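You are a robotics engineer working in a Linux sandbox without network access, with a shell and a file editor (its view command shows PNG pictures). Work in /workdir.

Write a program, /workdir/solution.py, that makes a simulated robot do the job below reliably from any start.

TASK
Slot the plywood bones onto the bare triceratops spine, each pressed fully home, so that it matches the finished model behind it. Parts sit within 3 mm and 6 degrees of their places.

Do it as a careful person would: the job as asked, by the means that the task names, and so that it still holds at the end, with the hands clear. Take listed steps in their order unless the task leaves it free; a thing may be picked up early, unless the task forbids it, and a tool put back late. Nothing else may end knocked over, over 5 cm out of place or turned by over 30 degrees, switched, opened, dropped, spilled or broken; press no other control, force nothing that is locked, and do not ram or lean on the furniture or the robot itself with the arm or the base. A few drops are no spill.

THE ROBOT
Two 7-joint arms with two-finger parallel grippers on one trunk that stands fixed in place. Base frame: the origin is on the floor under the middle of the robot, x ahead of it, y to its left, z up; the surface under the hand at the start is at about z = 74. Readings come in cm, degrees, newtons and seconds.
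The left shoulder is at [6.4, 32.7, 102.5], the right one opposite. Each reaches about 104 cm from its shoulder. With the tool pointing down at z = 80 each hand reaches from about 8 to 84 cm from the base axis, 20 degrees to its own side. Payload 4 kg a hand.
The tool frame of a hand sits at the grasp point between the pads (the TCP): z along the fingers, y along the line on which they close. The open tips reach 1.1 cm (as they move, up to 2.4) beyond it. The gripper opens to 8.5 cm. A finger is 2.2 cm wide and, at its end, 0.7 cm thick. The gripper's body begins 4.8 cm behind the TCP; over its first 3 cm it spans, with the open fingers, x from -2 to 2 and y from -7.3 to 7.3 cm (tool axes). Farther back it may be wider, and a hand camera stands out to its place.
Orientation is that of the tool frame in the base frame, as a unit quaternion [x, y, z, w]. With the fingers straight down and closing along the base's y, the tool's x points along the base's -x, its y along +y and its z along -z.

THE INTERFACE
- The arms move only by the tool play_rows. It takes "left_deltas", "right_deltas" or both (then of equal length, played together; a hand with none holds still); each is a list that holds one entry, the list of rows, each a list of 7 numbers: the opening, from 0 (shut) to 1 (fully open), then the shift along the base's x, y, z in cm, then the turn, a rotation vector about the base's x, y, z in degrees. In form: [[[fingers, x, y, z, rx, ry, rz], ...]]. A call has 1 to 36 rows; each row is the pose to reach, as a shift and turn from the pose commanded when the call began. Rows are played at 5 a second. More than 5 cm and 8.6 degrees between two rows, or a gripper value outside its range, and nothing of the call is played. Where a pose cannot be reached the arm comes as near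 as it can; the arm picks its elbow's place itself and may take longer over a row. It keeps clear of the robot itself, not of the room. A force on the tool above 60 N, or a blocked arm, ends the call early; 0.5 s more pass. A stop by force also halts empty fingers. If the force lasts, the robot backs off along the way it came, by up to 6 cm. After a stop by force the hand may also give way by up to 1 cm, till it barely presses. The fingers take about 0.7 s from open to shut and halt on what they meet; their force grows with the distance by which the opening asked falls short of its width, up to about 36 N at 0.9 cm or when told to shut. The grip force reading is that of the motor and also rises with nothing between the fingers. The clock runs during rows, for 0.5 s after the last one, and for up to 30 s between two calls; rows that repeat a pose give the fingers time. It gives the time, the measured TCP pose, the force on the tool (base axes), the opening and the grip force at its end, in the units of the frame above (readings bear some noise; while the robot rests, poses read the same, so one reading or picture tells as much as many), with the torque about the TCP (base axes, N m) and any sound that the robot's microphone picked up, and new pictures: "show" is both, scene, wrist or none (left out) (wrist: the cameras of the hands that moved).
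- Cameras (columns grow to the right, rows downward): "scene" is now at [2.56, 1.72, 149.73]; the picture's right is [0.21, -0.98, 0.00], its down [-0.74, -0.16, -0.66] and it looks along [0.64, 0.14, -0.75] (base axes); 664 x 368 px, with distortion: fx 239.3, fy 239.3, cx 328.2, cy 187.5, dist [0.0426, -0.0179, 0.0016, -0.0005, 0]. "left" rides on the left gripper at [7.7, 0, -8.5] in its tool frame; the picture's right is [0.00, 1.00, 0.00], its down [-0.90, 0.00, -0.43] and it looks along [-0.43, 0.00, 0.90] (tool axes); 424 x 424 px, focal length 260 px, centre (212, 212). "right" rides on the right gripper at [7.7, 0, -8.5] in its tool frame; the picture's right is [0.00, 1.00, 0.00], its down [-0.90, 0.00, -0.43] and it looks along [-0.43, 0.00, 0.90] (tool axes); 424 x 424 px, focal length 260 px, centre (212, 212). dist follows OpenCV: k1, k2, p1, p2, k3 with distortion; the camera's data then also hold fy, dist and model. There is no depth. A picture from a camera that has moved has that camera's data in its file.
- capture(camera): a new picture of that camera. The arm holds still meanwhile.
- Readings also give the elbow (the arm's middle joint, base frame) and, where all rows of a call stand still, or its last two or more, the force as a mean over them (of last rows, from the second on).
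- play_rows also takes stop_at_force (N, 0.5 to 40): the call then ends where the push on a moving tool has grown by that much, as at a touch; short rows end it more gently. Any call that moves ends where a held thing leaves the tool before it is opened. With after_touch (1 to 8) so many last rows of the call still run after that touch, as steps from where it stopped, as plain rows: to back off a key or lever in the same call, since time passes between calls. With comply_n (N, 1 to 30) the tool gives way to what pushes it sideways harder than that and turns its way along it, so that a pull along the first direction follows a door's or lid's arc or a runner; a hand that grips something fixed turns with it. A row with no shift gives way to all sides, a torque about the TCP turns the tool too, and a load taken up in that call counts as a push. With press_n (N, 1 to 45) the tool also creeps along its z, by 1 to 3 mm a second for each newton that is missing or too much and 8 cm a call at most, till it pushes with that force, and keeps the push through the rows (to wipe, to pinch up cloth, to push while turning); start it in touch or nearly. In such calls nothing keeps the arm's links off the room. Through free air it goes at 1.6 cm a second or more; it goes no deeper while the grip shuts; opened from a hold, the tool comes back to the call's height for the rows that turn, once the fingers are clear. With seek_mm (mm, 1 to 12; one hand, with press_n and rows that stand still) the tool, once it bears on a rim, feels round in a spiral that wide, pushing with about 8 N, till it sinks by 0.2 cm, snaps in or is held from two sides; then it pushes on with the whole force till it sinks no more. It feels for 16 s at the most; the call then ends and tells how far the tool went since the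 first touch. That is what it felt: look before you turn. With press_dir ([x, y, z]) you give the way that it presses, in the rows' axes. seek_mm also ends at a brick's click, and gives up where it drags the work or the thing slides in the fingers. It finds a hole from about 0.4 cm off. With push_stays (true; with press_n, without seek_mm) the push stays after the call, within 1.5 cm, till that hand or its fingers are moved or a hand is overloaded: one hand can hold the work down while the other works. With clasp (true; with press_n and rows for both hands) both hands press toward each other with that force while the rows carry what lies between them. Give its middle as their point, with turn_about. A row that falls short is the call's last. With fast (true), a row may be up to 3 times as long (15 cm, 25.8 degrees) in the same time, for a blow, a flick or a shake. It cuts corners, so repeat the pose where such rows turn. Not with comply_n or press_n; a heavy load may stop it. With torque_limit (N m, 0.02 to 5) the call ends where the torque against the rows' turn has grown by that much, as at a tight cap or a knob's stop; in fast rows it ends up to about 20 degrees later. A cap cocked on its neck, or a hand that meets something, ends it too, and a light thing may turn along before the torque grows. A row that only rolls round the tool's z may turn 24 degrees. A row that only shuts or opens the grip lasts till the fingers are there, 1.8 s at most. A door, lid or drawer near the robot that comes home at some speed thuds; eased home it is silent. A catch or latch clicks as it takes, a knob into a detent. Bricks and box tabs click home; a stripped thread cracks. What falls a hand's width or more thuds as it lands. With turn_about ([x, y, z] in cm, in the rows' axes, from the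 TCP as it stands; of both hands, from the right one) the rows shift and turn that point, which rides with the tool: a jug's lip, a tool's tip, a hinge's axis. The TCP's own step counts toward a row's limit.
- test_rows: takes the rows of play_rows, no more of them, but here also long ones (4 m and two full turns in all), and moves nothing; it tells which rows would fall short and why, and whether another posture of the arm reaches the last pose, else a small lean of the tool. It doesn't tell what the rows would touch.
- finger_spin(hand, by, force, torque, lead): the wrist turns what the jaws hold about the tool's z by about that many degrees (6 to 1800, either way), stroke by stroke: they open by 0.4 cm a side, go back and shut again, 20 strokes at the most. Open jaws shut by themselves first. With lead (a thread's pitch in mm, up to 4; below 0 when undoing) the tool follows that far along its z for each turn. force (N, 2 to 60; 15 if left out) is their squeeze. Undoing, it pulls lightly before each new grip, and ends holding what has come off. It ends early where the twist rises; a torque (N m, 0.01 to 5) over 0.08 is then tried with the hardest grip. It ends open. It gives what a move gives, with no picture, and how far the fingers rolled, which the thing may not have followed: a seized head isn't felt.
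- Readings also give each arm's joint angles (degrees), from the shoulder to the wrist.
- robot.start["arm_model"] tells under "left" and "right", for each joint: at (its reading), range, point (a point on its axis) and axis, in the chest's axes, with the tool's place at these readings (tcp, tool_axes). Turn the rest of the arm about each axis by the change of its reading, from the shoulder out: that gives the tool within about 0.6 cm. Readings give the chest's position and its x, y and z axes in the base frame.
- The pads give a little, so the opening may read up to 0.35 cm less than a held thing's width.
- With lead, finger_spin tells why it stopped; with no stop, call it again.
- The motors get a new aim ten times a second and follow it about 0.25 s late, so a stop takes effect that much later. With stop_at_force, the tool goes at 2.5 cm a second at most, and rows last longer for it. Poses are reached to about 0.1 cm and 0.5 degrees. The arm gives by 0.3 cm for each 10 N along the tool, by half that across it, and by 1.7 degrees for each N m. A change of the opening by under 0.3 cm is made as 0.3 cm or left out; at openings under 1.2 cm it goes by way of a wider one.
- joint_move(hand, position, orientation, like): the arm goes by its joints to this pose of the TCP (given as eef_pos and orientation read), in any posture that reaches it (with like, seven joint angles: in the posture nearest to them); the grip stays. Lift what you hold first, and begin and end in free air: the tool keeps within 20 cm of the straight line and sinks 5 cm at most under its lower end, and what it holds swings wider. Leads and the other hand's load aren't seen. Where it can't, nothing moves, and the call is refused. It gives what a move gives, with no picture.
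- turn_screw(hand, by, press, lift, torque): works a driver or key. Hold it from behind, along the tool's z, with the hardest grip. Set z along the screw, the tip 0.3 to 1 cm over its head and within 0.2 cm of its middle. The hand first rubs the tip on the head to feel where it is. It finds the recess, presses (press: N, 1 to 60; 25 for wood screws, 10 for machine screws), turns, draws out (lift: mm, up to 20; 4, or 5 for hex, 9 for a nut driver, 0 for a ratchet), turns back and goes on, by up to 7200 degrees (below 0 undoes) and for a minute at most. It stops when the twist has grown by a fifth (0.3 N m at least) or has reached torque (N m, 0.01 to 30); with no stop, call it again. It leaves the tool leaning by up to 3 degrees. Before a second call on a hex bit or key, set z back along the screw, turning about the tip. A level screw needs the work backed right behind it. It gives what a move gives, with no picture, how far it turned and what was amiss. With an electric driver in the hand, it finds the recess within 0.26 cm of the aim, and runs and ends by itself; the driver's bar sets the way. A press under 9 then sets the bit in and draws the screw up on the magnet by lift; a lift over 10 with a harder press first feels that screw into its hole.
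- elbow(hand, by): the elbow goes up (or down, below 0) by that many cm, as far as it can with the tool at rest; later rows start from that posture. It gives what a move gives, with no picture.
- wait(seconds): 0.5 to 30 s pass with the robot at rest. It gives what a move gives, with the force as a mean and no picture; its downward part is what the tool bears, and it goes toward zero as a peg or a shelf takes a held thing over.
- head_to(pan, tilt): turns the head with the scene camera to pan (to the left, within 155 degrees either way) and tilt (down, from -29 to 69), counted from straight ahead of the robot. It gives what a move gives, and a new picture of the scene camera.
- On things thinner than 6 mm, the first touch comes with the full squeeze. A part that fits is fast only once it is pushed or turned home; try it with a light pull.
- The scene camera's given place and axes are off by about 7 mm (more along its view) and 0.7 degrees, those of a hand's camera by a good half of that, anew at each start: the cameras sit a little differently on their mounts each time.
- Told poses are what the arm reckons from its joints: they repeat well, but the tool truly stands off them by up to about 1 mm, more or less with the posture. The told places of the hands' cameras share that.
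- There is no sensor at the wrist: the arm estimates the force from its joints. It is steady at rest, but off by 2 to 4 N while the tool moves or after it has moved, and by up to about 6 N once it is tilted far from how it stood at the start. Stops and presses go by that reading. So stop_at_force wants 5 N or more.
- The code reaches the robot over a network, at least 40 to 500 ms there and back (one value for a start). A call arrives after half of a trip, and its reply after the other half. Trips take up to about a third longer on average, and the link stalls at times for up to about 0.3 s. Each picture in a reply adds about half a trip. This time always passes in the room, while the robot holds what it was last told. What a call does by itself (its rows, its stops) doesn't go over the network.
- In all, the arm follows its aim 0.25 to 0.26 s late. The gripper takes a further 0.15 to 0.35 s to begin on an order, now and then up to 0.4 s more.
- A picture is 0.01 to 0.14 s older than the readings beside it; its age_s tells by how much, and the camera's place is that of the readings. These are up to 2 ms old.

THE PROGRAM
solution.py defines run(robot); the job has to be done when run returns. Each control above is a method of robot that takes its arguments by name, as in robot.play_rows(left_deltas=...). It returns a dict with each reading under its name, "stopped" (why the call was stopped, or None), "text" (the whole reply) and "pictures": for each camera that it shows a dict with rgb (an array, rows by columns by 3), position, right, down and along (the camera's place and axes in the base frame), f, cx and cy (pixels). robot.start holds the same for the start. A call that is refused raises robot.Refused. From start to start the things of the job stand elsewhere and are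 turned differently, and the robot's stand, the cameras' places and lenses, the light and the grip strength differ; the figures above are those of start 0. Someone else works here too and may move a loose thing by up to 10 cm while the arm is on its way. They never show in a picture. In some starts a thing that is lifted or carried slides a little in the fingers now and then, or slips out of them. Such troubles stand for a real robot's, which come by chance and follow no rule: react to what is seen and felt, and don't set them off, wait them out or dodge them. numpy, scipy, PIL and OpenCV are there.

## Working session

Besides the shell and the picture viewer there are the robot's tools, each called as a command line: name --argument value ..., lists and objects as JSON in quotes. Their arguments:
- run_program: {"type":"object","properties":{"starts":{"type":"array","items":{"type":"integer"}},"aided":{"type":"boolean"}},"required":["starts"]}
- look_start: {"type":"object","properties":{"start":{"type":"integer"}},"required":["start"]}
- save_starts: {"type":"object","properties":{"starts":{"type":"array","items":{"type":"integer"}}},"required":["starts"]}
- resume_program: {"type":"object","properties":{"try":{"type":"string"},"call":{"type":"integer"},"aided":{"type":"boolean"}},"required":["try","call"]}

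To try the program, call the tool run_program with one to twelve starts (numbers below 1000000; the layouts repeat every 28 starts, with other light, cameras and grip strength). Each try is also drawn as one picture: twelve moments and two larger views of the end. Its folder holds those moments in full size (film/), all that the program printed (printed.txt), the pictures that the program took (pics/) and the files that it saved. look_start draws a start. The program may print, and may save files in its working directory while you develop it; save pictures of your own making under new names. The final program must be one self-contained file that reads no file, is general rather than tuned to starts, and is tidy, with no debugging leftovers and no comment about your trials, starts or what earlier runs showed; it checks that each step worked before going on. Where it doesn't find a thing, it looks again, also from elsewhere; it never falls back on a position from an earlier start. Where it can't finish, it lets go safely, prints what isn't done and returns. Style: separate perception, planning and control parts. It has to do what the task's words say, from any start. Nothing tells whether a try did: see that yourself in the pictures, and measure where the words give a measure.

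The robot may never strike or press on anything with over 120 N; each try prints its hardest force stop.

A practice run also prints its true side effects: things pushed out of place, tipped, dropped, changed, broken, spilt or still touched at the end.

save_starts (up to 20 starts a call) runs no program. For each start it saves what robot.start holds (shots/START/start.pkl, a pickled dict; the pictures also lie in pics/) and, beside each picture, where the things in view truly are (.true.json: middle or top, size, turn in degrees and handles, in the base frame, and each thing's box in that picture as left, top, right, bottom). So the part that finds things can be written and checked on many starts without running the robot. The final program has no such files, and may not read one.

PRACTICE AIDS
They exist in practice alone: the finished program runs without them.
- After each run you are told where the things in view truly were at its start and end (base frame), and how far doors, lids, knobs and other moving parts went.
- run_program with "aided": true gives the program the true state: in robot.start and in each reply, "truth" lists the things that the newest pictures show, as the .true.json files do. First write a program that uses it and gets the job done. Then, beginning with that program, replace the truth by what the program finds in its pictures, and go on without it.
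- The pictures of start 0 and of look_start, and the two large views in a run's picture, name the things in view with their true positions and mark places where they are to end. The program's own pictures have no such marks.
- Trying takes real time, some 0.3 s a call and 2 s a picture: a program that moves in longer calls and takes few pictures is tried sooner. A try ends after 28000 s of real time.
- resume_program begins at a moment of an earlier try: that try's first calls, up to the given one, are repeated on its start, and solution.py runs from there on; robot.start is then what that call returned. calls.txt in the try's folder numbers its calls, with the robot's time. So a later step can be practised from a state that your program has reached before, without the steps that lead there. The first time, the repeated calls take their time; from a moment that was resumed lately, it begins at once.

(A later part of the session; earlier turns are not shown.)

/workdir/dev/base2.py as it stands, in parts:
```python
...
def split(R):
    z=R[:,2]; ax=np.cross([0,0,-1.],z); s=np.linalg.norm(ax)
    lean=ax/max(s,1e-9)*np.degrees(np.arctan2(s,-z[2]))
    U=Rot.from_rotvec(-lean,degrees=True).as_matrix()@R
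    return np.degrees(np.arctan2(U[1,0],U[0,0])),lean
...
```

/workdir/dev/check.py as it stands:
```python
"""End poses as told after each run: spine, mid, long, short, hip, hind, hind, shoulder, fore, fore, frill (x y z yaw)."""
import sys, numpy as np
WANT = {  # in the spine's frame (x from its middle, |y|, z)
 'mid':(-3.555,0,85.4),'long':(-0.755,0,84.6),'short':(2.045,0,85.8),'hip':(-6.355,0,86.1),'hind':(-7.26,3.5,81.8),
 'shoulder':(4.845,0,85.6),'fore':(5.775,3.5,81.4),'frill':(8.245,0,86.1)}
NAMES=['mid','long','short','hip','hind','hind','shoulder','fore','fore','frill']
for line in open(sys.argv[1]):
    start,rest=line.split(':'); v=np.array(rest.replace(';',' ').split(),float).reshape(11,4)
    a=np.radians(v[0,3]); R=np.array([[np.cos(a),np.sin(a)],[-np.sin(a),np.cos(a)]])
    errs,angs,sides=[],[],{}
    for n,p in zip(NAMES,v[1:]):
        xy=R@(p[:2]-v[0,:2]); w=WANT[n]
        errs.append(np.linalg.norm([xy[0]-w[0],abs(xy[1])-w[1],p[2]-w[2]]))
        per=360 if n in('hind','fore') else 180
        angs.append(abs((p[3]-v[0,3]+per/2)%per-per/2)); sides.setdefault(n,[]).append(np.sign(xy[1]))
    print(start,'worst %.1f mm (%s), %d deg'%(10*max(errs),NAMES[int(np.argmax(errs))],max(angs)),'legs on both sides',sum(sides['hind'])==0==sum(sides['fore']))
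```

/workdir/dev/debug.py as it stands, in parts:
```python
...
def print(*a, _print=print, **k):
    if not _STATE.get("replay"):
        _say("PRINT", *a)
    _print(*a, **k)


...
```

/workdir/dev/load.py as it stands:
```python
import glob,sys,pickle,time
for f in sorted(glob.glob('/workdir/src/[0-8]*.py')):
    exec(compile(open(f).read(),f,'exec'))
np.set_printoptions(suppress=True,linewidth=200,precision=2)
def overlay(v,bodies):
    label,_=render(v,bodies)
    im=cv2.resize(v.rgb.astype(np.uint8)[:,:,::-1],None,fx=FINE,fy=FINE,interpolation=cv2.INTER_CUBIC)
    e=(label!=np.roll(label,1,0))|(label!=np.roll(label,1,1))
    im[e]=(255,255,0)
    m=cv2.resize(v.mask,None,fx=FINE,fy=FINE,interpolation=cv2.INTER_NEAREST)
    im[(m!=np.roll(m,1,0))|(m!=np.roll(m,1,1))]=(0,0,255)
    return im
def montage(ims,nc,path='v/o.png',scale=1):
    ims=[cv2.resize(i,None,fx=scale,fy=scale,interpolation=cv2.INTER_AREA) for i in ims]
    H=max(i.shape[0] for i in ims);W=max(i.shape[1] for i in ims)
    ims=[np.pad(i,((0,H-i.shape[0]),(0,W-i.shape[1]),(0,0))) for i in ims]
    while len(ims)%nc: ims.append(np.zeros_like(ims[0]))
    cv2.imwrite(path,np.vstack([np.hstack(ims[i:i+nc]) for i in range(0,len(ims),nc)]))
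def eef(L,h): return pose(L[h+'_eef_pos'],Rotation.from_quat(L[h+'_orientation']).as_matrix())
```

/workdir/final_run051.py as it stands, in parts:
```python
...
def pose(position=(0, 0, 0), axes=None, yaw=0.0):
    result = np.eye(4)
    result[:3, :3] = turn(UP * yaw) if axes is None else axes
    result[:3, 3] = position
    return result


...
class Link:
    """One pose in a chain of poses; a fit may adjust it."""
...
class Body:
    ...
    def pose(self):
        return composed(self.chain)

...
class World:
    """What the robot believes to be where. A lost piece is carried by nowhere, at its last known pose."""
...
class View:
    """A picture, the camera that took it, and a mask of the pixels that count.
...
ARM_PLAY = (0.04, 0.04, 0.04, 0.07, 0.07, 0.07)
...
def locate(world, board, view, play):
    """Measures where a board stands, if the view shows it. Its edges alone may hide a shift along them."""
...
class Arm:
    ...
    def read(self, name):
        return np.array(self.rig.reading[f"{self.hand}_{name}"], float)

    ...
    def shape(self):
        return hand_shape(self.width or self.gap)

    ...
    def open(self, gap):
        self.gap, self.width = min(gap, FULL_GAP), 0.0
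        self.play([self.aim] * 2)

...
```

View /workdir/v/o.png

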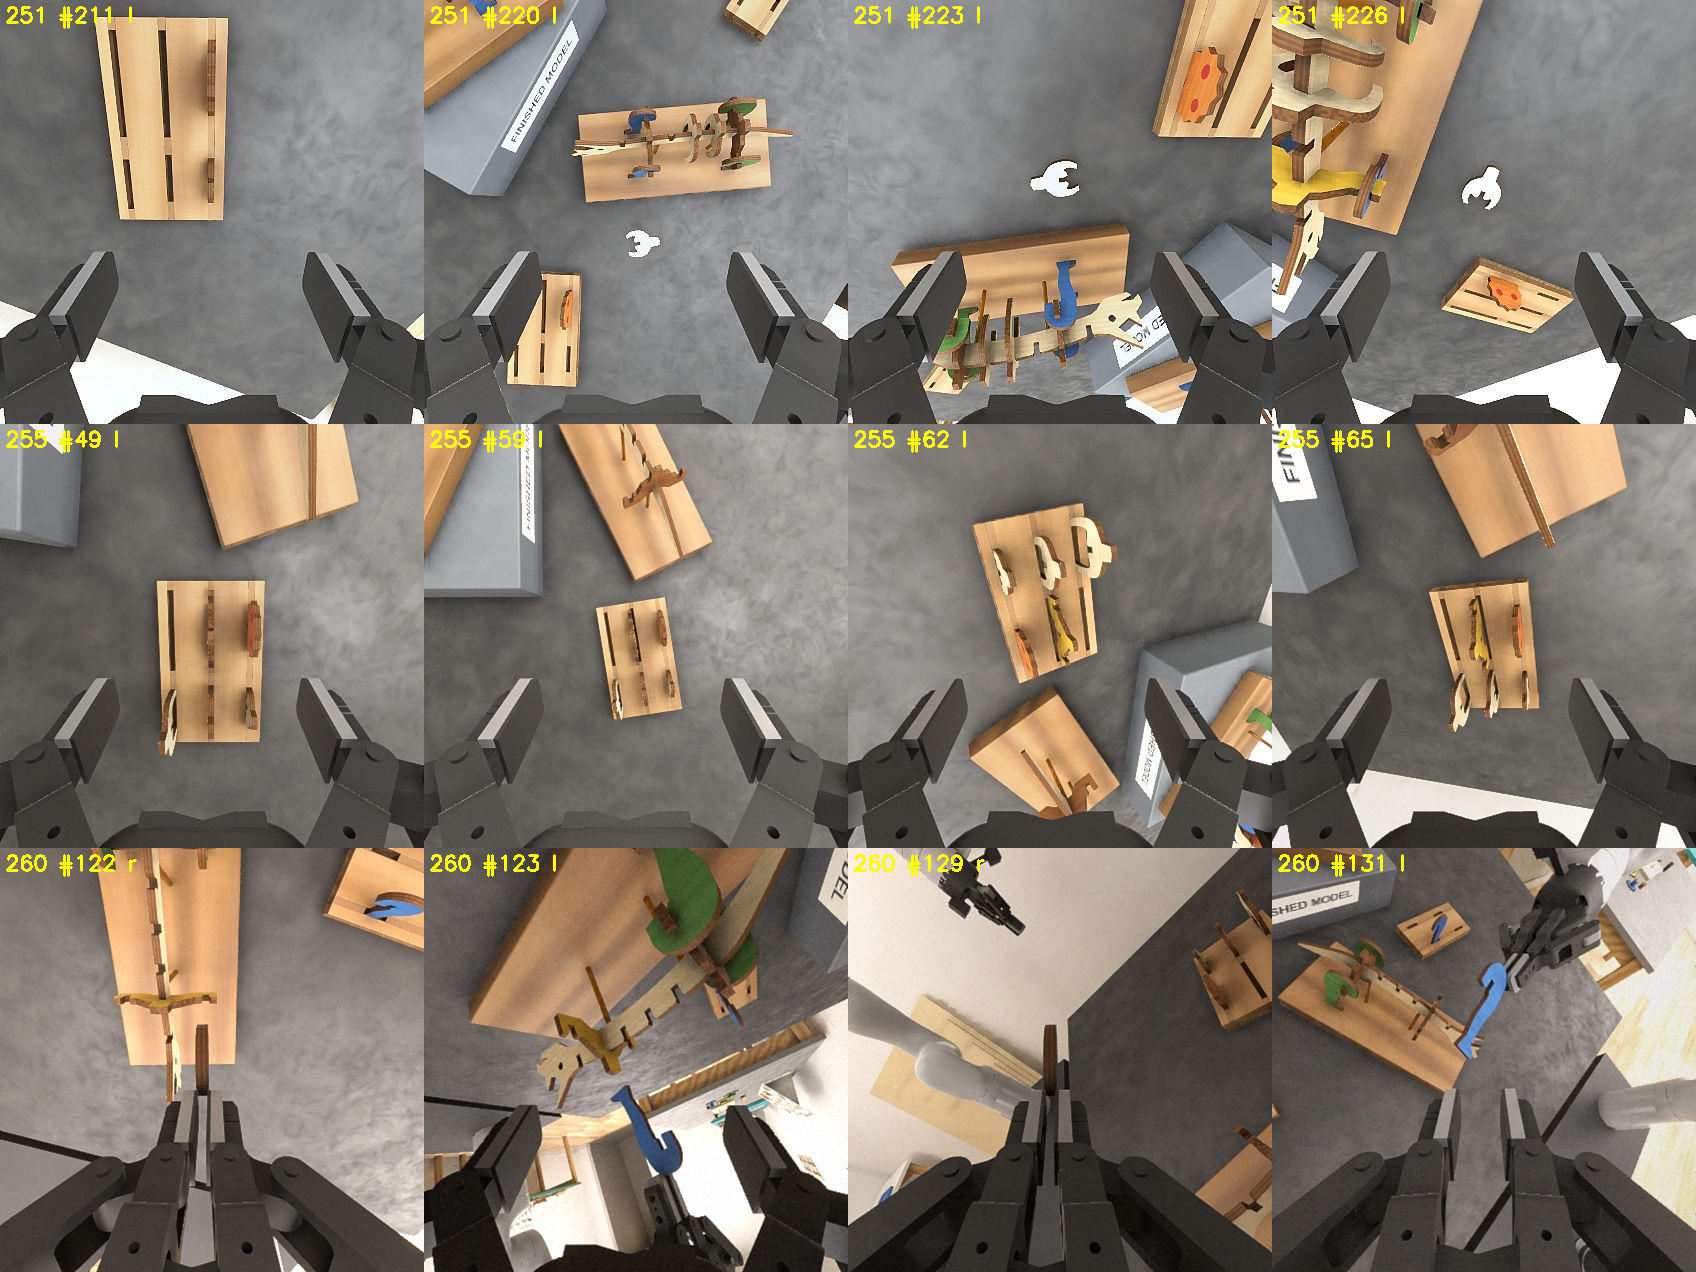

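run_program --starts '[261,262,263,264,265,266,267,268]'

```text
start 261: the program ran to its end; ended at 752 s after 261 calls; force stops 0; side effects: none; picture: runs/052_start261/film.png
truly, at the start (base frame, cm): dinosaur spine middle [70.9, 2.1, 80.8], turned -94.0 degrees; middle rib middle [56.2, 35.5, 78.1], turned -169.0 degrees; long rib middle [60.4, 37.0, 78.9], turned -169.0 degrees; short rib middle [51.9, 34.7, 77.4], turned -169.0 degrees; brown hip bone middle [62.1, 27.7, 77.3], turned -169.0 degrees; green hind leg middle [71.3, -23.2, 79.6], turned -62.0 degrees; green hind leg middle [75.1, -30.3, 79.6], turned -62.0 degrees; yellow shoulder bone middle [57.8, 26.9, 77.3], turned -169.0 degrees; blue foreleg middle [66.9, -25.6, 79.3], turned -62.0 degrees; blue foreleg middle [70.7, -32.6, 79.3], turned -62.0 degrees; orange frill middle [53.6, 25.6, 77.7], turned -169.0 degrees; bone holder middle [57.1, 30.8, 74.9], turned -79.0 degrees
truly, at the end (base frame, cm): dinosaur spine middle [66.9, 2.0, 80.8], turned -94.0 degrees; middle rib middle [67.1, 5.5, 85.4], turned -94.0 degrees; long rib middle [66.9, 2.7, 84.6], turned -94.0 degrees; short rib middle [66.7, -0.1, 85.8], turned -94.0 degrees; brown hip bone middle [67.3, 8.3, 86.1], turned -94.0 degrees; green hind leg middle [70.9, 8.9, 81.8], turned -95.0 degrees; green hind leg middle [63.9, 9.4, 81.8], turned -94.0 degrees; yellow shoulder bone middle [66.5, -2.9, 85.6], turned -94.0 degrees; blue foreleg middle [69.9, -4.1, 81.4], turned -94.0 degrees; blue foreleg middle [63.0, -3.6, 81.4], turned -94.0 degrees; orange frill middle [66.3, -6.3, 86.1], turned -94.0 degrees; bone holder middle [57.1, 30.8, 74.9], turned -80.0 degrees

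start 262: the program ran to its end; ended at 828 s after 265 calls; force stops 0; side effects: none; picture: runs/052_start262/film.png
truly, at the start (base frame, cm): dinosaur spine middle [70.2, -2.0, 80.8], turned -136.0 degrees; middle rib middle [74.3, 34.8, 78.1], turned -178.0 degrees; long rib middle [78.6, 35.6, 78.9], turned -178.0 degrees; short rib middle [69.9, 34.6, 77.4], turned -178.0 degrees; brown hip bone middle [79.0, 26.1, 77.3], turned -178.0 degrees; green hind leg middle [62.4, -29.4, 79.6], turned -52.0 degrees; green hind leg middle [67.3, -35.7, 79.6], turned -52.0 degrees; yellow shoulder bone middle [74.6, 26.0, 77.3], turned -178.0 degrees; blue foreleg middle [58.4, -32.4, 79.3], turned -52.0 degrees; blue foreleg middle [63.3, -38.8, 79.3], turned -52.0 degrees; orange frill middle [70.2, 25.3, 77.7], turned -178.0 degrees; leg holder middle [62.8, -34.1, 74.9], turned -52.0 degrees; bone holder middle [74.4, 30.0, 74.9], turned -88.0 degrees
truly, at the end (base frame, cm): dinosaur spine middle [66.2, -2.0, 80.8], turned -136.0 degrees; middle rib middle [68.7, 0.5, 85.4], turned -136.0 degrees; long rib middle [66.7, -1.5, 84.6], turned 44.0 degrees; short rib middle [64.7, -3.4, 85.8], turned -136.0 degrees; brown hip bone middle [70.7, 2.5, 86.1], turned -136.0 degrees; green hind leg middle [73.8, 0.6, 81.8], turned -136.0 degrees; green hind leg middle [68.9, 5.6, 81.8], turned -136.0 degrees; yellow shoulder bone middle [62.7, -5.4, 85.6], turned -136.0 degrees; blue foreleg middle [64.5, -8.5, 81.4], turned -136.0 degrees; blue foreleg middle [59.6, -3.5, 81.4], turned -135.0 degrees; orange frill middle [60.3, -7.7, 86.1], turned -136.0 degrees; leg holder middle [62.8, -34.1, 74.9], turned -52.0 degrees

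start 263: the program ran to its end; ended at 690 s after 252 calls; force stops 0; side effects: none; picture: runs/052_start263/film.png
truly, at the start (base frame, cm): dinosaur spine middle [64.5, 8.9, 80.8], turned -109.0 degrees; middle rib middle [62.6, 47.5, 78.1], turned 154.0 degrees; long rib middle [66.8, 46.2, 78.9], turned 154.0 degrees; short rib middle [58.6, 49.5, 77.4], turned 154.0 degrees; brown hip bone middle [62.6, 37.7, 77.3], turned 154.0 degrees; green hind leg middle [59.2, -16.9, 79.6], turned -93.0 degrees; green hind leg middle [58.8, -24.9, 79.6], turned -93.0 degrees; yellow shoulder bone middle [58.7, 39.6, 77.3], turned 154.0 degrees; blue foreleg middle [54.2, -16.6, 79.3], turned -93.0 degrees; blue foreleg middle [53.8, -24.6, 79.3], turned -93.0 degrees; orange frill middle [54.5, 41.1, 77.7], turned 154.0 degrees; bone holder middle [60.5, 43.2, 74.9], turned -116.0 degrees; leg holder middle [56.5, -20.7, 74.9], turned -93.0 degrees
truly, at the end (base frame, cm): dinosaur spine middle [64.5, 8.9, 80.8], turned -109.0 degrees; middle rib middle [65.7, 12.3, 85.4], turned 71.0 degrees; long rib middle [64.8, 9.6, 84.6], turned 71.0 degrees; short rib middle [63.8, 7.0, 85.8], turned 71.0 degrees; brown hip bone middle [66.6, 14.9, 86.1], turned 71.0 degrees; green hind leg middle [70.2, 14.6, 81.8], turned -109.0 degrees; green hind leg middle [63.6, 16.9, 81.8], turned -109.0 degrees; yellow shoulder bone middle [62.9, 4.3, 85.6], turned 71.0 degrees; blue foreleg middle [59.3, 4.6, 81.4], turned -109.0 degrees; blue foreleg middle [65.9, 2.3, 81.4], turned -109.0 degrees; orange frill middle [61.8, 1.1, 86.1], turned 71.0 degrees; bone holder middle [60.5, 43.2, 74.9], turned -117.0 degrees

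start 264: the program ran to its end; ended at 680 s after 272 calls; force stops 0; side effects: none; picture: runs/052_start264/film.png
truly, at the start (base frame, cm): dinosaur spine middle [51.2, 2.2, 80.8], turned -135.0 degrees; middle rib middle [45.9, 42.3, 78.1], turned -158.0 degrees; long rib middle [49.7, 44.6, 78.9], turned -158.0 degrees; short rib middle [41.8, 40.6, 77.4], turned -158.0 degrees; brown hip bone middle [53.2, 35.7, 77.3], turned -158.0 degrees; green hind leg middle [63.9, -25.4, 79.6], turned -78.0 degrees; green hind leg middle [65.6, -33.2, 79.6], turned -78.0 degrees; yellow shoulder bone middle [49.2, 34.1, 77.3], turned -158.0 degrees; blue foreleg middle [59.0, -26.5, 79.3], turned -78.0 degrees; blue foreleg middle [60.7, -34.3, 79.3], turned -78.0 degrees; orange frill middle [45.3, 32.0, 77.7], turned -158.0 degrees; bone holder middle [47.7, 37.8, 74.9], turned -68.0 degrees; leg holder middle [62.3, -29.8, 74.9], turned -78.0 degrees
truly, at the end (base frame, cm): dinosaur spine middle [51.2, 2.2, 80.8], turned -135.0 degrees; middle rib middle [53.7, 4.7, 85.4], turned -135.0 degrees; long rib middle [51.7, 2.8, 84.6], turned -135.0 degrees; short rib middle [49.8, 0.8, 85.8], turned -135.0 degrees; brown hip bone middle [55.7, 6.7, 86.1], turned -135.0 degrees; green hind leg middle [58.8, 4.8, 81.8], turned -136.0 degrees; green hind leg middle [53.9, 9.8, 81.8], turned -135.0 degrees; yellow shoulder bone middle [47.8, -1.2, 85.6], turned -135.0 degrees; blue foreleg middle [49.5, -4.3, 81.4], turned -135.0 degrees; blue foreleg middle [44.6, 0.6, 81.4], turned -135.0 degrees; orange frill middle [45.3, -3.6, 86.1], turned -135.0 degrees; bone holder middle [47.7, 37.8, 74.9], turned -68.0 degrees
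foreleg: the grasp does not suit its seat

start 265: the program ran to its end; ended at 612 s after 244 calls; force stops 0; side effects: none; picture: runs/052_start265/film.png
truly, at the start (base frame, cm): dinosaur spine middle [64.3, -0.3, 80.8], turned -104.0 degrees; middle rib middle [69.3, 34.0, 78.1], turned 175.0 degrees; long rib middle [73.8, 34.4, 78.9], turned 175.0 degrees; short rib middle [64.9, 34.4, 77.4], turned 175.0 degrees; brown hip bone middle [73.0, 24.9, 77.3], turned 175.0 degrees; green hind leg middle [55.8, -24.1, 79.6], turned -91.0 degrees; green hind leg middle [55.7, -32.1, 79.6], turned -91.0 degrees; yellow shoulder bone middle [68.6, 25.3, 77.3], turned 175.0 degrees; blue foreleg middle [50.8, -24.1, 79.3], turned -91.0 degrees; blue foreleg middle [50.7, -32.1, 79.3], turned -91.0 degrees; orange frill middle [64.2, 25.1, 77.7], turned 175.0 degrees; leg holder middle [53.3, -28.1, 74.9], turned -91.0 degrees
truly, at the end (base frame, cm): dinosaur spine middle [64.3, -0.3, 80.8], turned -103.0 degrees; middle rib middle [65.1, 3.1, 85.4], turned 77.0 degrees; long rib middle [64.5, 0.4, 84.6], turned 77.0 degrees; short rib middle [63.8, -2.3, 85.8], turned 77.0 degrees; brown hip bone middle [65.8, 5.8, 86.1], turned -103.0 degrees; green hind leg middle [69.4, 5.9, 81.8], turned -104.0 degrees; green hind leg middle [62.6, 7.5, 81.8], turned -104.0 degrees; yellow shoulder bone middle [63.1, -5.0, 85.6], turned -103.0 degrees; blue foreleg middle [59.5, -5.2, 81.4], turned -103.0 degrees; blue foreleg middle [66.3, -6.8, 81.4], turned -104.0 degrees; orange frill middle [62.4, -8.4, 86.1], turned -103.0 degrees; leg holder middle [53.3, -28.1, 74.9], turned -91.0 degrees

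start 266: the program ran to its end; ended at 1031 s after 351 calls; force stops 0; side effects: none; picture: runs/052_start266/film.png
truly, at the start (base frame, cm): dinosaur spine middle [71.1, -2.4, 80.8], turned -66.0 degrees; middle rib middle [68.1, 35.8, 78.1], turned 165.0 degrees; long rib middle [72.5, 35.3, 78.9], turned 165.0 degrees; short rib middle [63.8, 36.9, 77.4], turned 165.0 degrees; brown hip bone middle [70.1, 26.1, 77.3], turned 165.0 degrees; green hind leg middle [60.2, -29.2, 79.6], turned -102.0 degrees; green hind leg middle [58.5, -37.0, 79.6], turned -102.0 degrees; yellow shoulder bone middle [65.8, 27.2, 77.3], turned 165.0 degrees; blue foreleg middle [55.3, -28.1, 79.3], turned -102.0 degrees; blue foreleg middle [53.6, -36.0, 79.3], turned -102.0 degrees; orange frill middle [61.4, 27.9, 77.7], turned 165.0 degrees; leg holder middle [56.9, -32.6, 74.9], turned -102.0 degrees; bone holder middle [66.8, 31.1, 74.9], turned -105.0 degrees
truly, at the end (base frame, cm): dinosaur spine middle [67.1, -2.5, 80.8], turned -87.0 degrees; middle rib middle [66.9, 1.1, 85.4], turned 93.0 degrees; long rib middle [67.1, -1.7, 84.6], turned 93.0 degrees; short rib middle [67.2, -4.5, 85.8], turned 93.0 degrees; brown hip bone middle [66.7, 3.9, 86.1], turned -87.0 degrees; green hind leg middle [70.2, 4.9, 81.8], turned -87.0 degrees; green hind leg middle [63.2, 4.5, 81.8], turned -87.0 degrees; yellow shoulder bone middle [67.4, -7.3, 85.6], turned 94.0 degrees; blue foreleg middle [71.0, -8.1, 81.4], turned -86.0 degrees; blue foreleg middle [64.0, -8.5, 81.4], turned -86.0 degrees; orange frill middle [67.6, -10.7, 86.1], turned 93.0 degrees; leg holder middle [54.8, -28.9, 74.9], turned -83.0 degrees
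long rib: the piece slipped out of the left hand
long rib: it could not be picked up
long rib: it could not be picked up
long rib: the piece slipped out of the left hand

start 267: the program ran to its end; ended at 1553 s after 495 calls; force stops 0; side effects: none; picture: runs/052_start267/film.png
truly, at the start (base frame, cm): dinosaur spine middle [61.6, -7.6, 80.8], turned -76.0 degrees; middle rib middle [59.0, 29.4, 78.1], turned -178.0 degrees; long rib middle [63.3, 30.3, 78.9], turned -178.0 degrees; short rib middle [54.6, 29.2, 77.4], turned -178.0 degrees; brown hip bone middle [63.7, 20.8, 77.3], turned -178.0 degrees; green hind leg middle [68.8, -32.7, 79.6], turned -91.0 degrees; green hind leg middle [68.7, -40.7, 79.6], turned -91.0 degrees; yellow shoulder bone middle [59.3, 20.6, 77.3], turned -178.0 degrees; blue foreleg middle [63.8, -32.7, 79.3], turned -91.0 degrees; blue foreleg middle [63.7, -40.7, 79.3], turned -91.0 degrees; orange frill middle [55.0, 19.9, 77.7], turned -178.0 degrees; leg holder middle [66.3, -36.7, 74.9], turned -91.0 degrees; bone holder middle [59.2, 24.6, 74.9], turned -88.0 degrees
truly, at the end (base frame, cm): dinosaur spine middle [61.6, -7.6, 80.8], turned -76.0 degrees; middle rib middle [60.7, -4.2, 85.4], turned -75.0 degrees; long rib middle [61.4, -6.9, 84.6], turned 105.0 degrees; short rib middle [62.1, -9.6, 85.8], turned -75.0 degrees; brown hip bone middle [60.1, -1.5, 86.1], turned -76.0 degrees; green hind leg middle [63.2, 0.2, 81.8], turned -76.0 degrees; green hind leg middle [56.5, -1.5, 81.8], turned -76.0 degrees; yellow shoulder bone middle [62.8, -12.3, 85.6], turned -76.0 degrees; blue foreleg middle [59.7, -14.1, 81.4], turned -76.0 degrees; blue foreleg middle [66.5,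 -12.4, 81.4], turned -75.0 degrees; orange frill middle [63.7, -15.6, 86.1], turned 104.0 degrees
hip bone: the piece slipped out of the left hand
hip bone: it lay where it could not be gripped
shoulder bone: the piece slipped out of the left hand
shoulder bone: it lay where it could not be gripped
shoulder bone: it lay where it could not be gripped
shoulder bone: it could not be picked up
shoulder bone: it lay where it could not be gripped
shoulder bone: it lay where it could not be gripped
shoulder bone: it lay where it could not be gripped
shoulder bone: it could not be picked up
long rib: the piece slipped out of the left hand

start 268: the program ran to its end; ended at 714 s after 245 calls; force stops 0; side effects: none; picture: runs/052_start268/film.png
truly, at the start (base frame, cm): dinosaur spine middle [59.7, -12.2, 80.8], turned 156.0 degrees; middle rib middle [70.0, 19.0, 78.1], turned 159.0 degrees; long rib middle [74.3, 18.1, 78.9], turned 159.0 degrees; short rib middle [65.9, 20.5, 77.4], turned 159.0 degrees; brown hip bone middle [71.0, 9.2, 77.3], turned 159.0 degrees; green hind leg middle [60.6, -33.4, 79.6], turned -72.0 degrees; green hind leg middle [63.0, -41.0, 79.6], turned -72.0 degrees; yellow shoulder bone middle [66.9, 10.7, 77.3], turned 159.0 degrees; blue foreleg middle [55.8, -34.9, 79.3], turned -72.0 degrees; blue foreleg middle [58.2, -42.5, 79.3], turned -72.0 degrees; orange frill middle [62.6, 11.8, 77.7], turned 159.0 degrees; bone holder middle [68.3, 14.5, 74.9], turned -111.0 degrees; leg holder middle [59.4, -37.9, 74.9], turned -72.0 degrees; finished model middle [91.1, -4.8, 90.6], turned -116.0 degrees
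truly, at the end (base frame, cm): dinosaur spine middle [59.7, -12.2, 80.8], turned 156.0 degrees; middle rib middle [63.0, -13.7, 85.4], turned 156.0 degrees; long rib middle [60.4, -12.5, 84.6], turned -24.0 degrees; short rib middle [57.9, -11.3, 85.8], turned -25.0 degrees; brown hip bone middle [65.5, -14.8, 86.1], turned 156.0 degrees; green hind leg middle [64.9, -18.4, 81.8], turned 156.0 degrees; green hind leg middle [67.7, -12.0, 81.8], turned 156.0 degrees; yellow shoulder bone middle [55.3, -10.2, 85.6], turned 155.0 degrees; blue foreleg middle [53.0, -13.0, 81.4], turned 155.0 degrees; blue foreleg middle [55.9, -6.6, 81.4], turned 156.0 degrees; orange frill middle [52.2, -8.8, 86.1], turned 155.0 degrees; leg holder middle [59.3, -37.9, 74.9], turned -72.0 degrees
```

```bash
cd /workdir && cmp solution.py final_run051.py && echo same && cat > dev/end052.txt <<'EOF'
261: 66.9 2.0 80.8 -94; 67.1 5.5 85.4 -94; 66.9 2.7 84.6 -94; 66.7 -0.1 85.8 -94; 67.3 8.3 86.1 -94; 70.9 8.9 81.8 -95; 63.9 9.4 81.8 -94; 66.5 -2.9 85.6 -94; 69.9 -4.1 81.4 -94; 63.0 -3.6 81.4 -94; 66.3 -6.3 86.1 -94
262: 66.2 -2.0 80.8 -136; 68.7 0.5 85.4 -136; 66.7 -1.5 84.6 44; 64.7 -3.4 85.8 -136; 70.7 2.5 86.1 -136; 73.8 0.6 81.8 -136; 68.9 5.6 81.8 -136; 62.7 -5.4 85.6 -136; 64.5 -8.5 81.4 -136; 59.6 -3.5 81.4 -135; 60.3 -7.7 86.1 -136
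263: 64.5 8.9 80.8 -109; 65.7 12.3 85.4 71; 64.8 9.6 84.6 71; 63.8 7.0 85.8 71; 66.6 14.9 86.1 71; 70.2 14.6 81.8 -109; 63.6 16.9 81.8 -109; 62.9 4.3 85.6 71; 59.3 4.6 81.4 -109; 65.9 2.3 81.4 -109; 61.8 1.1 86.1 71
264: 51.2 2.2 80.8 -135; 53.7 4.7 85.4 -135; 51.7 2.8 84.6 -135; 49.8 0.8 85.8 -135; 55.7 6.7 86.1 -135; 58.8 4.8 81.8 -136; 53.9 9.8 81.8 -135; 47.8 -1.2 85.6 -135; 49.5 -4.3 81.4 -135; 44.6 0.6 81.4 -135; 45.3 -3.6 86.1 -135
265: 64.3 -0.3 80.8 -103; 65.1 3.1 85.4 77; 64.5 0.4 84.6 77; 63.8 -2.3 85.8 77; 65.8 5.8 86.1 -103; 69.4 5.9 81.8 -104; 62.6 7.5 81.8 -104; 63.1 -5.0 85.6 -103; 59.5 -5.2 81.4 -103; 66.3 -6.8 81.4 -104; 62.4 -8.4 86.1 -103
266: 67.1 -2.5 80.8 -87; 66.9 1.1 85.4 93; 67.1 -1.7 84.6 93; 67.2 -4.5 85.8 93; 66.7 3.9 86.1 -87; 70.2 4.9 81.8 -87; 63.2 4.5 81.8 -87; 67.4 -7.3 85.6 94; 71.0 -8.1 81.4 -86; 64.0 -8.5 81.4 -86; 67.6 -10.7 86.1 93
267: 61.6 -7.6 80.8 -76; 60.7 -4.2 85.4 -75; 61.4 -6.9 84.6 105; 62.1 -9.6 85.8 -75; 60.1 -1.5 86.1 -76; 63.2 0.2 81.8 -76; 56.5 -1.5 81.8 -76; 62.8 -12.3 85.6 -76; 59.7 -14.1 81.4 -76; 66.5 -12.4 81.4 -75; 63.7 -15.6 86.1 104
268: 59.7 -12.2 80.8 156; 63.0 -13.7 85.4 156; 60.4 -12.5 84.6 -24; 57.9 -11.3 85.8 -25; 65.5 -14.8 86.1 156; 64.9 -18.4 81.8 156; 67.7 -12.0 81.8 156; 55.3 -10.2 85.6 155; 53.0 -13.0 81.4 155; 55.9 -6.6 81.4 156; 52.2 -8.8 86.1 155
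EOF
python3 dev/check.py dev/end052.txt; for s in 266 267; do echo $s; awk '$4=="capture"{printf "%s ", $1}' runs/052_start$s/calls.txt; echo; done
python3 - <<'EOF'
import cv2,glob,numpy as np
run='052_start267'
calls=[int(l.split()[0]) for l in open(f'runs/{run}/calls.txt') if l.split()[0].isdigit() and l.split()[-1]=='capture']
pics=sorted(f for f in glob.glob(f'runs/{run}/pics/*.png') if 'scene' not in f and '/000_' not in f)
ims=[]
for n,f in zip(calls,pics):
    if 30<=n<=290:
        im=cv2.resize(cv2.imread(f)[:300],None,fx=0.6,fy=0.6,interpolation=cv2.INTER_AREA); cv2.putText(im,f"{n}{f.split('_')[-1][0]}",(3,16),0,0.55,(0,255,255),2); ims.append(im)
nc=7
while len(ims)%nc: ims.append(np.zeros_like(ims[0]))
cv2.imwrite('v/o.png',np.vstack([np.hstack(ims[i:i+nc]) for i in range(0,len(ims),nc)]))
EOF
```

```text
same
261 worst 1.3 mm (fore), 1 deg legs on both sides True
262 worst 1.1 mm (hip), 1 deg legs on both sides True
263 worst 0.6 mm (mid), 0 deg legs on both sides True
264 worst 1.1 mm (fore), 1 deg legs on both sides True
265 worst 1.4 mm (fore), 1 deg legs on both sides True
266 worst 1.1 mm (fore), 1 deg legs on both sides True
267 worst 1.2 mm (fore), 1 deg legs on both sides True
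268 worst 1.0 mm (short), 1 deg legs on both sides True
266
6 9 11 13 15 17 19 22 25 29 38 40 49 51 59 60 62 63 72 74 82 83 85 86 94 97 105 106 108 109 116 118 127 128 130 131 139 141 148 149 151 152 160 162 172 173 175 176 183 186 194 195 197 198 206 208 217 219 222 233 235 238 249 251 254 265 267 270 280 282 284 293 294 296 297 304 306 314 315 317 318 326 328 336 337 339 340 349 
267
6 8 10 12 14 16 20 23 25 27 38 41 44 56 58 61 70 72 74 83 85 87 96 97 99 100 107 109 119 122 125 137 139 142 154 157 160 171 174 177 189 192 195 207 209 212 228 230 233 245 247 250 259 261 263 272 273 275 276 284 286 295 296 298 299 306 310 318 319 321 322 330 333 340 341 343 344 351 353 360 361 363 364 372 374 382 383 385 386 394 396 405 408 411 421 423 425 434 435 437 438 447 450 458 459 461 462 469 473 480 481 483 484 492 
```

View /workdir/v/o.png

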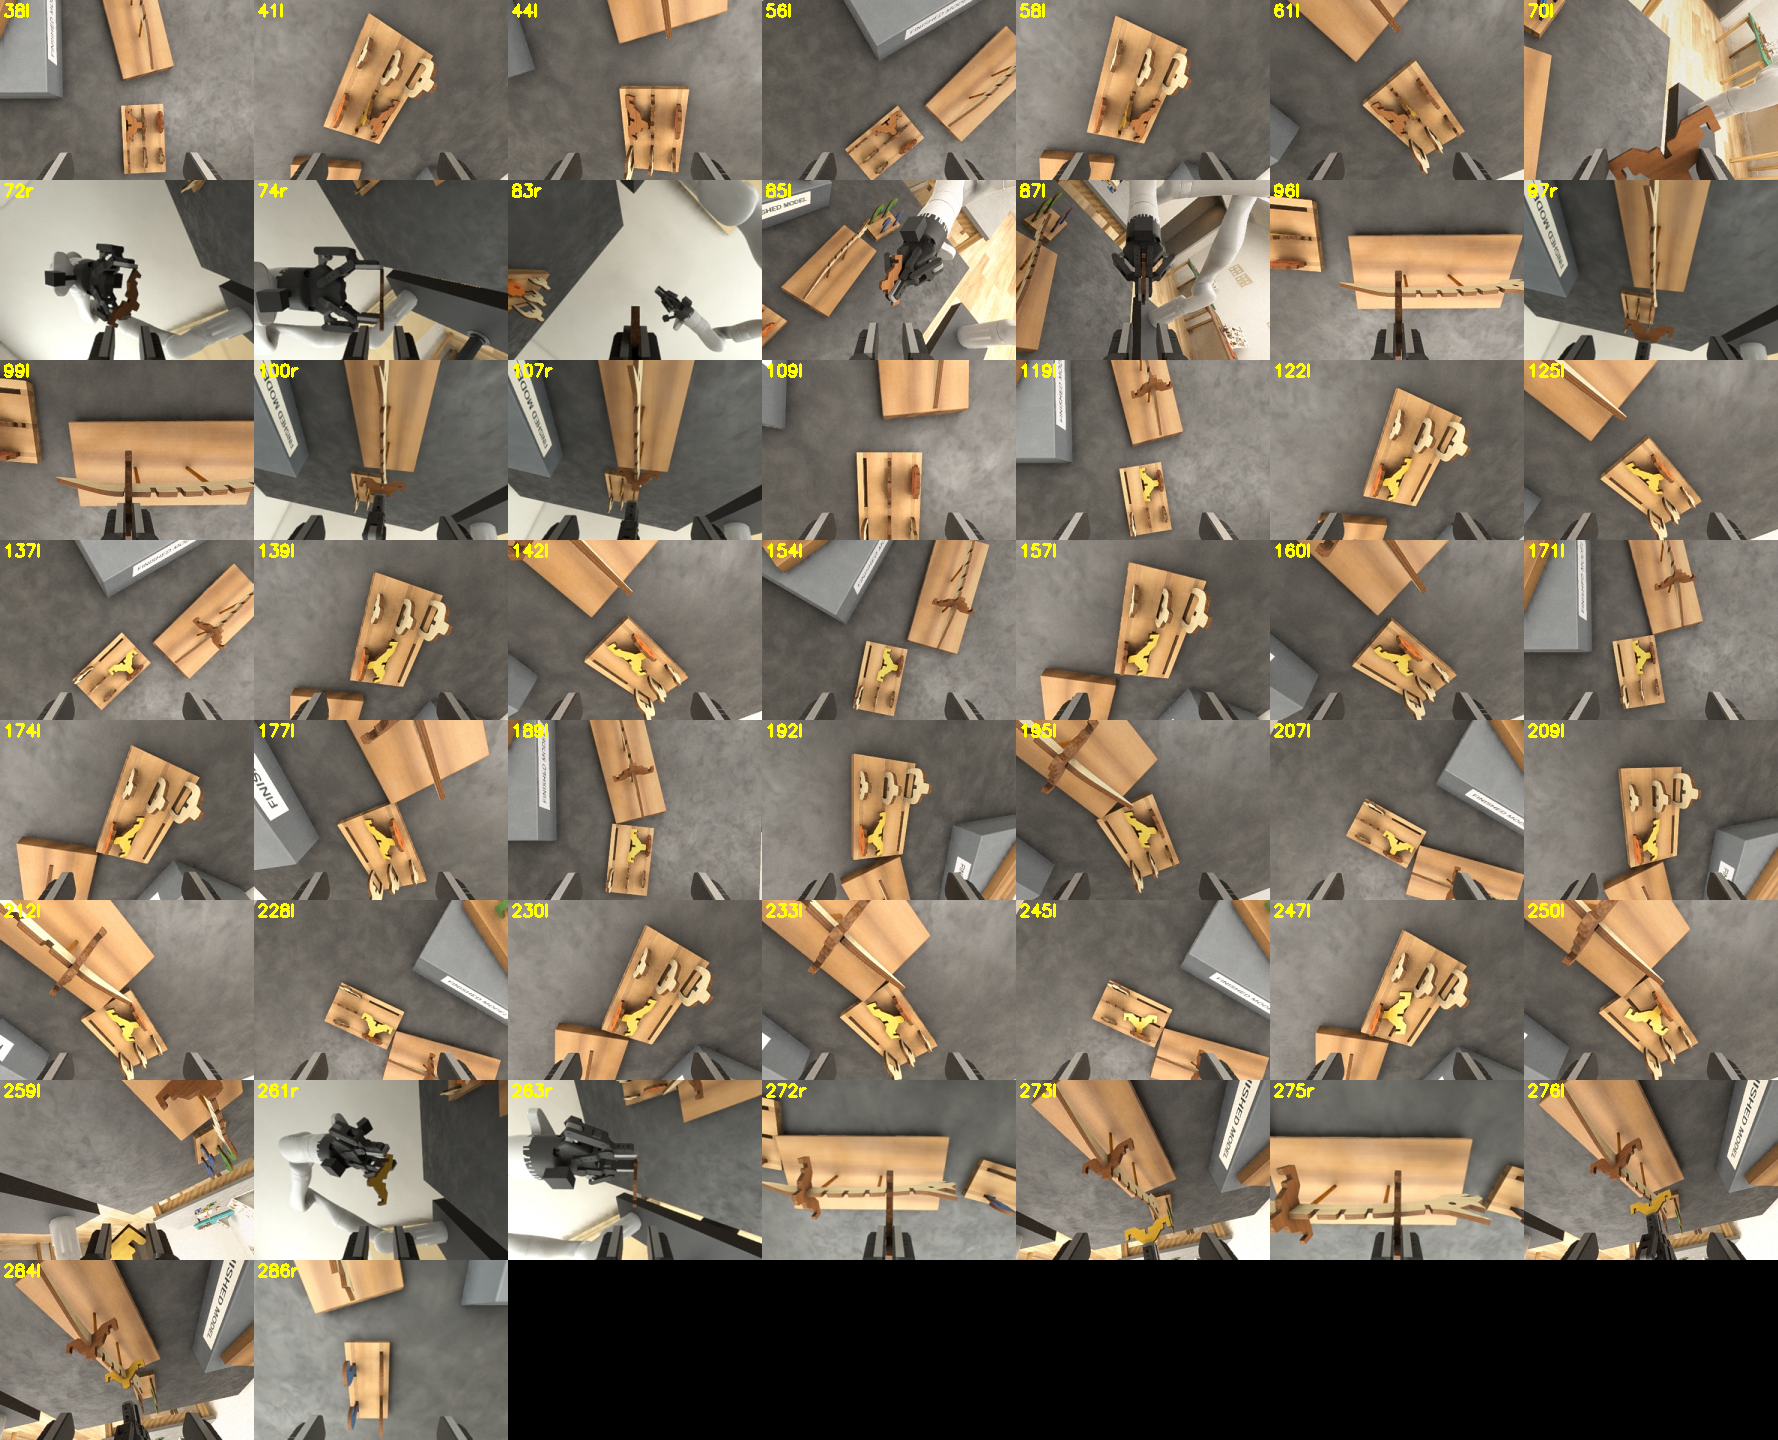

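```bash
cd /workdir && grep -n "def plan_drag" -B3 -A62 src/45_regrasping.py; grep -n "def plan_slide" -A52 src/40_planning.py; grep -n "origin\|slid_from" src/*.py | cut -c1-170
```

```text
325-    return spots
326-
327-
328:def plan_drag(world, arms, piece, failed):
329-    """A way to draw a loose piece into the open with a fingertip on it, or None. failed are tool poses to shun."""
330-    clutter, options = Clutter(world, piece), []
331-    things = cKDTree(np.vstack([clutter.plywood, piece.middle + 50])[:, :2])
332-    corners = np.array([(x, y, tip_reach(0)) for x in (-PAD_HALF, PAD_HALF) for y in (-0.7, 0.7)])
333-    for spot, (lean, axes) in itertools.product(upper_spots(clutter.own), leaning_axes((12, 30, 50), 20)):
334-        tips = corners @ axes.T
335-        tool = pose(spot - np.average(tips, 0, np.exp(-5 * tips[:, 2])), axes)
336-        options.append(((lean / 50) ** 2 + 3 * repeats(piece, tool, failed), tool))
337-    rated = list(touches(clutter, arms, options))
338-
339-    def hindrance(shift):
340-        goal = piece.middle + shift
341-        remoteness = min(abs(np.linalg.norm((goal - arm.model.shoulder)[:2]) - EASY_REACH) for arm in arms)
342-        room = things.query((clutter.own + shift)[:, :2])[0].clip(0, 4).mean()
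343-        return (0.4 * clutter.friction(sweep(shift, 0)) - room + 0.1 * max(remoteness - 12, 0)
344-                + max(8 - world.inside_table(goal), 0))
345-
346-    shifts = [length * turn(UP * side)[:, 0] for side in range(0, 360, 20) for length in (3, 5.5, 8)]
347-    for shift in sorted(shifts, key=hindrance)[:20]:
348-        leading = [(cost + (piece.middle - transform(tool, UP * tip_reach(0))) @ unit(shift) / 2, arm, tool)
349-                   for cost, arm, tool in rated]
350-        plan = plan_touch(clutter, leading, shift)
351-        if plan:
352-            return plan
353-    return None
354-
355-
356-def in_slot(world, piece, seat):
357-    """The pose that fills a seat and just over which the piece stands, or None."""
358-    for end in equivalents(piece.kind, seat):
359-        off = deviation(*(frame @ pose(slot_end(piece.kind)) for frame in (world.spine.link.pose @ end, piece.pose)))
360-        if np.linalg.norm(off[:2]) < 0.3 and off[2] < 1 and np.linalg.norm(off[3:]) < 5:
361-            return end
362-    return None
363-
364-
365-def free_place(world, arm, piece):
366-    """A tool pose at which a held piece touches the table, well away from everything else."""
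367-    things = cKDTree(cloud([body for body in world.bodies() if body is not piece])[:, :2])
368-    spots = lattice((30, -50, TABLE_HEIGHT), (70, 50, TABLE_HEIGHT), 4).reshape(-1, 3)
369-    room = np.minimum(things.query(spots[:, :2])[0], world.inside_table(spots) - 3)
370-    tools = [pose(spot + UP * load_points(world, arm)[:, 2].max(), tool_axes(arm.model.heading(spot))) for spot in spots]
371-    return min(zip(room, tools), key=lambda entry: work_strain(arm.model, entry[1], 15) - min(entry[0], 15))[1]
402:def plan_slide(world, arms, steps):
403-    """Where a step is out of easy reach: (board, goal, arm, handle) of a slide that helps, or None."""
404-    costs = outlook(world, arms, steps)
405-    hard = [index for index, cost in costs.items() if cost > AWKWARD]
406-    if not hard:
407-        return None
408-
409-    def cost_with(board, goal, chosen=None):
410-        was, board.link.pose = board.link.pose, goal
411-        total = sum(outlook(world, arms, steps, chosen).values())
412-        board.link.pose = was
413-        return total + separation(board.origin, goal)[1] / 40
414-
415-    kinds = {steps[index][0] for index in hard}
416-    boards = [world.spine] + [board for board in world.holders if any(piece.kind in kinds for piece in world.on(board))]
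417-    slides = sorted(((board, goal) for board in boards for goal in slide_goals(world, board)),
418-                    key=lambda slide: cost_with(*slide, hard))
419-    for total, board, goal in sorted(((cost_with(*slide), *slide) for slide in slides[:5]), key=by_first):
420-        handle = total < sum(costs.values()) - 2 and plan_handle(world, arms, board, goal)
421-        if handle:
422-            return board, goal, *handle
423-    return None
src/20_kit.py:162:        self.slid_from, self.not_at = None, []
src/20_kit.py:166:    def origin(self):
src/20_kit.py:168:        return self.link.pose if self.slid_from is None else self.slid_from
src/35_estimation.py:110:        board.slid_from = None
src/40_planning.py:373:        goal = shifted(board.origin @ pose(yaw=angle), MOST_SLIDE * turn(UP * direction)[:, 0])
src/40_planning.py:413:        return total + separation(board.origin, goal)[1] / 40
src/60_job.py:188:        move = inverse(board.origin) @ goal
src/60_job.py:190:            origin = board.slid_from = board.origin
src/60_job.py:191:            arm.feel(arm.line(shifted(origin @ move @ handle, UP * 0.1)), 25)
src/60_job.py:197:            board.slid_from = origin
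```

```bash
cd /workdir && cat > dev/h8.py <<'EOF'
"""Where the bone holder stands in the pictures of an unaided run (camera mount not calibrated: about 0.4 cm)."""
exec(open('/workdir/dev/load.py').read())
import json
run=sys.argv[1]; x,y,yaw=map(float,sys.argv[2:5]); ns=set(map(int,sys.argv[5:]))
calls=[int(l.split()[0]) for l in open(f'runs/{run}/calls.txt') if l.split()[0].isdigit() and l.split()[-1]=='capture']
pics=sorted(f for f in glob.glob(f'runs/{run}/pics/*.png') if 'scene' not in f and '/000_' not in f)
w=World(); b=[h for h in w.holders if 'bone' in h.name][0]; b.link.pose=pose((x,y,b.height),yaw=yaw); b.found=b.measured=b.upset=True
for n,f in zip(calls,pics):
    if n in ns:
        j=json.load(open(f[:-3]+'json')); j=j.get('camera',j) if isinstance(j.get('camera'),dict) else j
        j['rgb']=cv2.imread(f)[:,:,::-1]
        r=locate(w,b,View(j,Link()),ARM_PLAY); p=b.link.pose
        print(n,round(r,2),p[:2,3],round(np.degrees(np.arctan2(p[1,0],p[0,0]))),'moved',np.round(np.hypot(p[0,3]-x,p[1,3]-y),1))
EOF
cat runs/052_start267/pics/000_left.json | head -c 400; echo; python3 dev/h8.py 052_start267 59.2 24.6 -88 25 44 61 125 142 160 177 195 212 233 250 473
```

```text
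{"position": [35.52, 15.96, 114.2], "right": [0.0006, 1.0, -0.0001], "down": [0.9025, -0.0004, 0.4307], "along": [0.4307, -0.0003, -0.9025], "f": 260.5, "cx": 212.0, "cy": 212.0, "age_s": 0.056}
25 0 [59.2 24.6] -88 moved 0.0
44 0.52 [59.39 24.21] -88 moved 0.4
61 0.54 [61.13 22.94] -81 moved 2.5
125 0.58 [61.08 22.93] -81 moved 2.5
142 0.58 [63.42 21.96] -76 moved 5.0
160 0.51 [65.76 20.98] -72 moved 7.5
177 0.54 [68.6 18.3] -81 moved 11.3
195 0.49 [61.05 17.94] -96 moved 6.9
212 0.52 [62.7  17.45] -88 moved 8.0
233 0.52 [63.67 17.49] -85 moved 8.4
250 0.54 [63.56 17.5 ] -85 moved 8.3
473 0.9 [63.66 17.8 ] -86 moved 8.1
```

```bash
cd /workdir && ls runs/052_start267/film | tr '\n' ' '; python3 - <<'EOF'
import cv2,glob,numpy as np
rows=[]
for s in (267,266):
    fs=sorted(glob.glob(f'runs/052_start{s}/film/*'))
    ims=[cv2.imread(f) for f in fs]; ims=[i for i in ims if i.shape==ims[0].shape]
    H,W=ims[0].shape[:2]
    rows.append(np.hstack([cv2.resize(i[int(.25*H):int(.7*H),int(.3*W):int(.7*W)],(560,350),interpolation=cv2.INTER_CUBIC) for i in (ims[1],ims[11])]))
cv2.imwrite('v/o.png',np.vstack(rows))
EOF
python3 dev/h8.py 052_start266 66.8 31.1 -105 51 208 219 235 251 267 328; python3 dev/h8.py 051_start255 60.3 23.6 -81 49 62 238
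```

```text
00_0s.png 01_41s.png 02_93s.png 03_162s.png 04_237s.png 05_332s.png 06_536s.png 07_748s.png 08_980s.png 09_1146s.png 10_1343s.png 11_1553s.png 51 0.47 [66.93 30.83] -104 moved 0.3
208 0.49 [66.83 31.37] -105 moved 0.3
219 0.63 [66.72 31.16] -104 moved 0.1
235 0.49 [66.86 31.09] -105 moved 0.1
251 0.57 [66.68 31.14] -105 moved 0.1
267 0.42 [66.77 31.09] -105 moved 0.0
328 0.5 [66.61 31.34] -104 moved 0.3
49 0.43 [60.46 23.78] -81 moved 0.2
62 0.59 [60.27 23.75] -81 moved 0.1
238 0.74 [60.1  23.45] -81 moved 0.2
```

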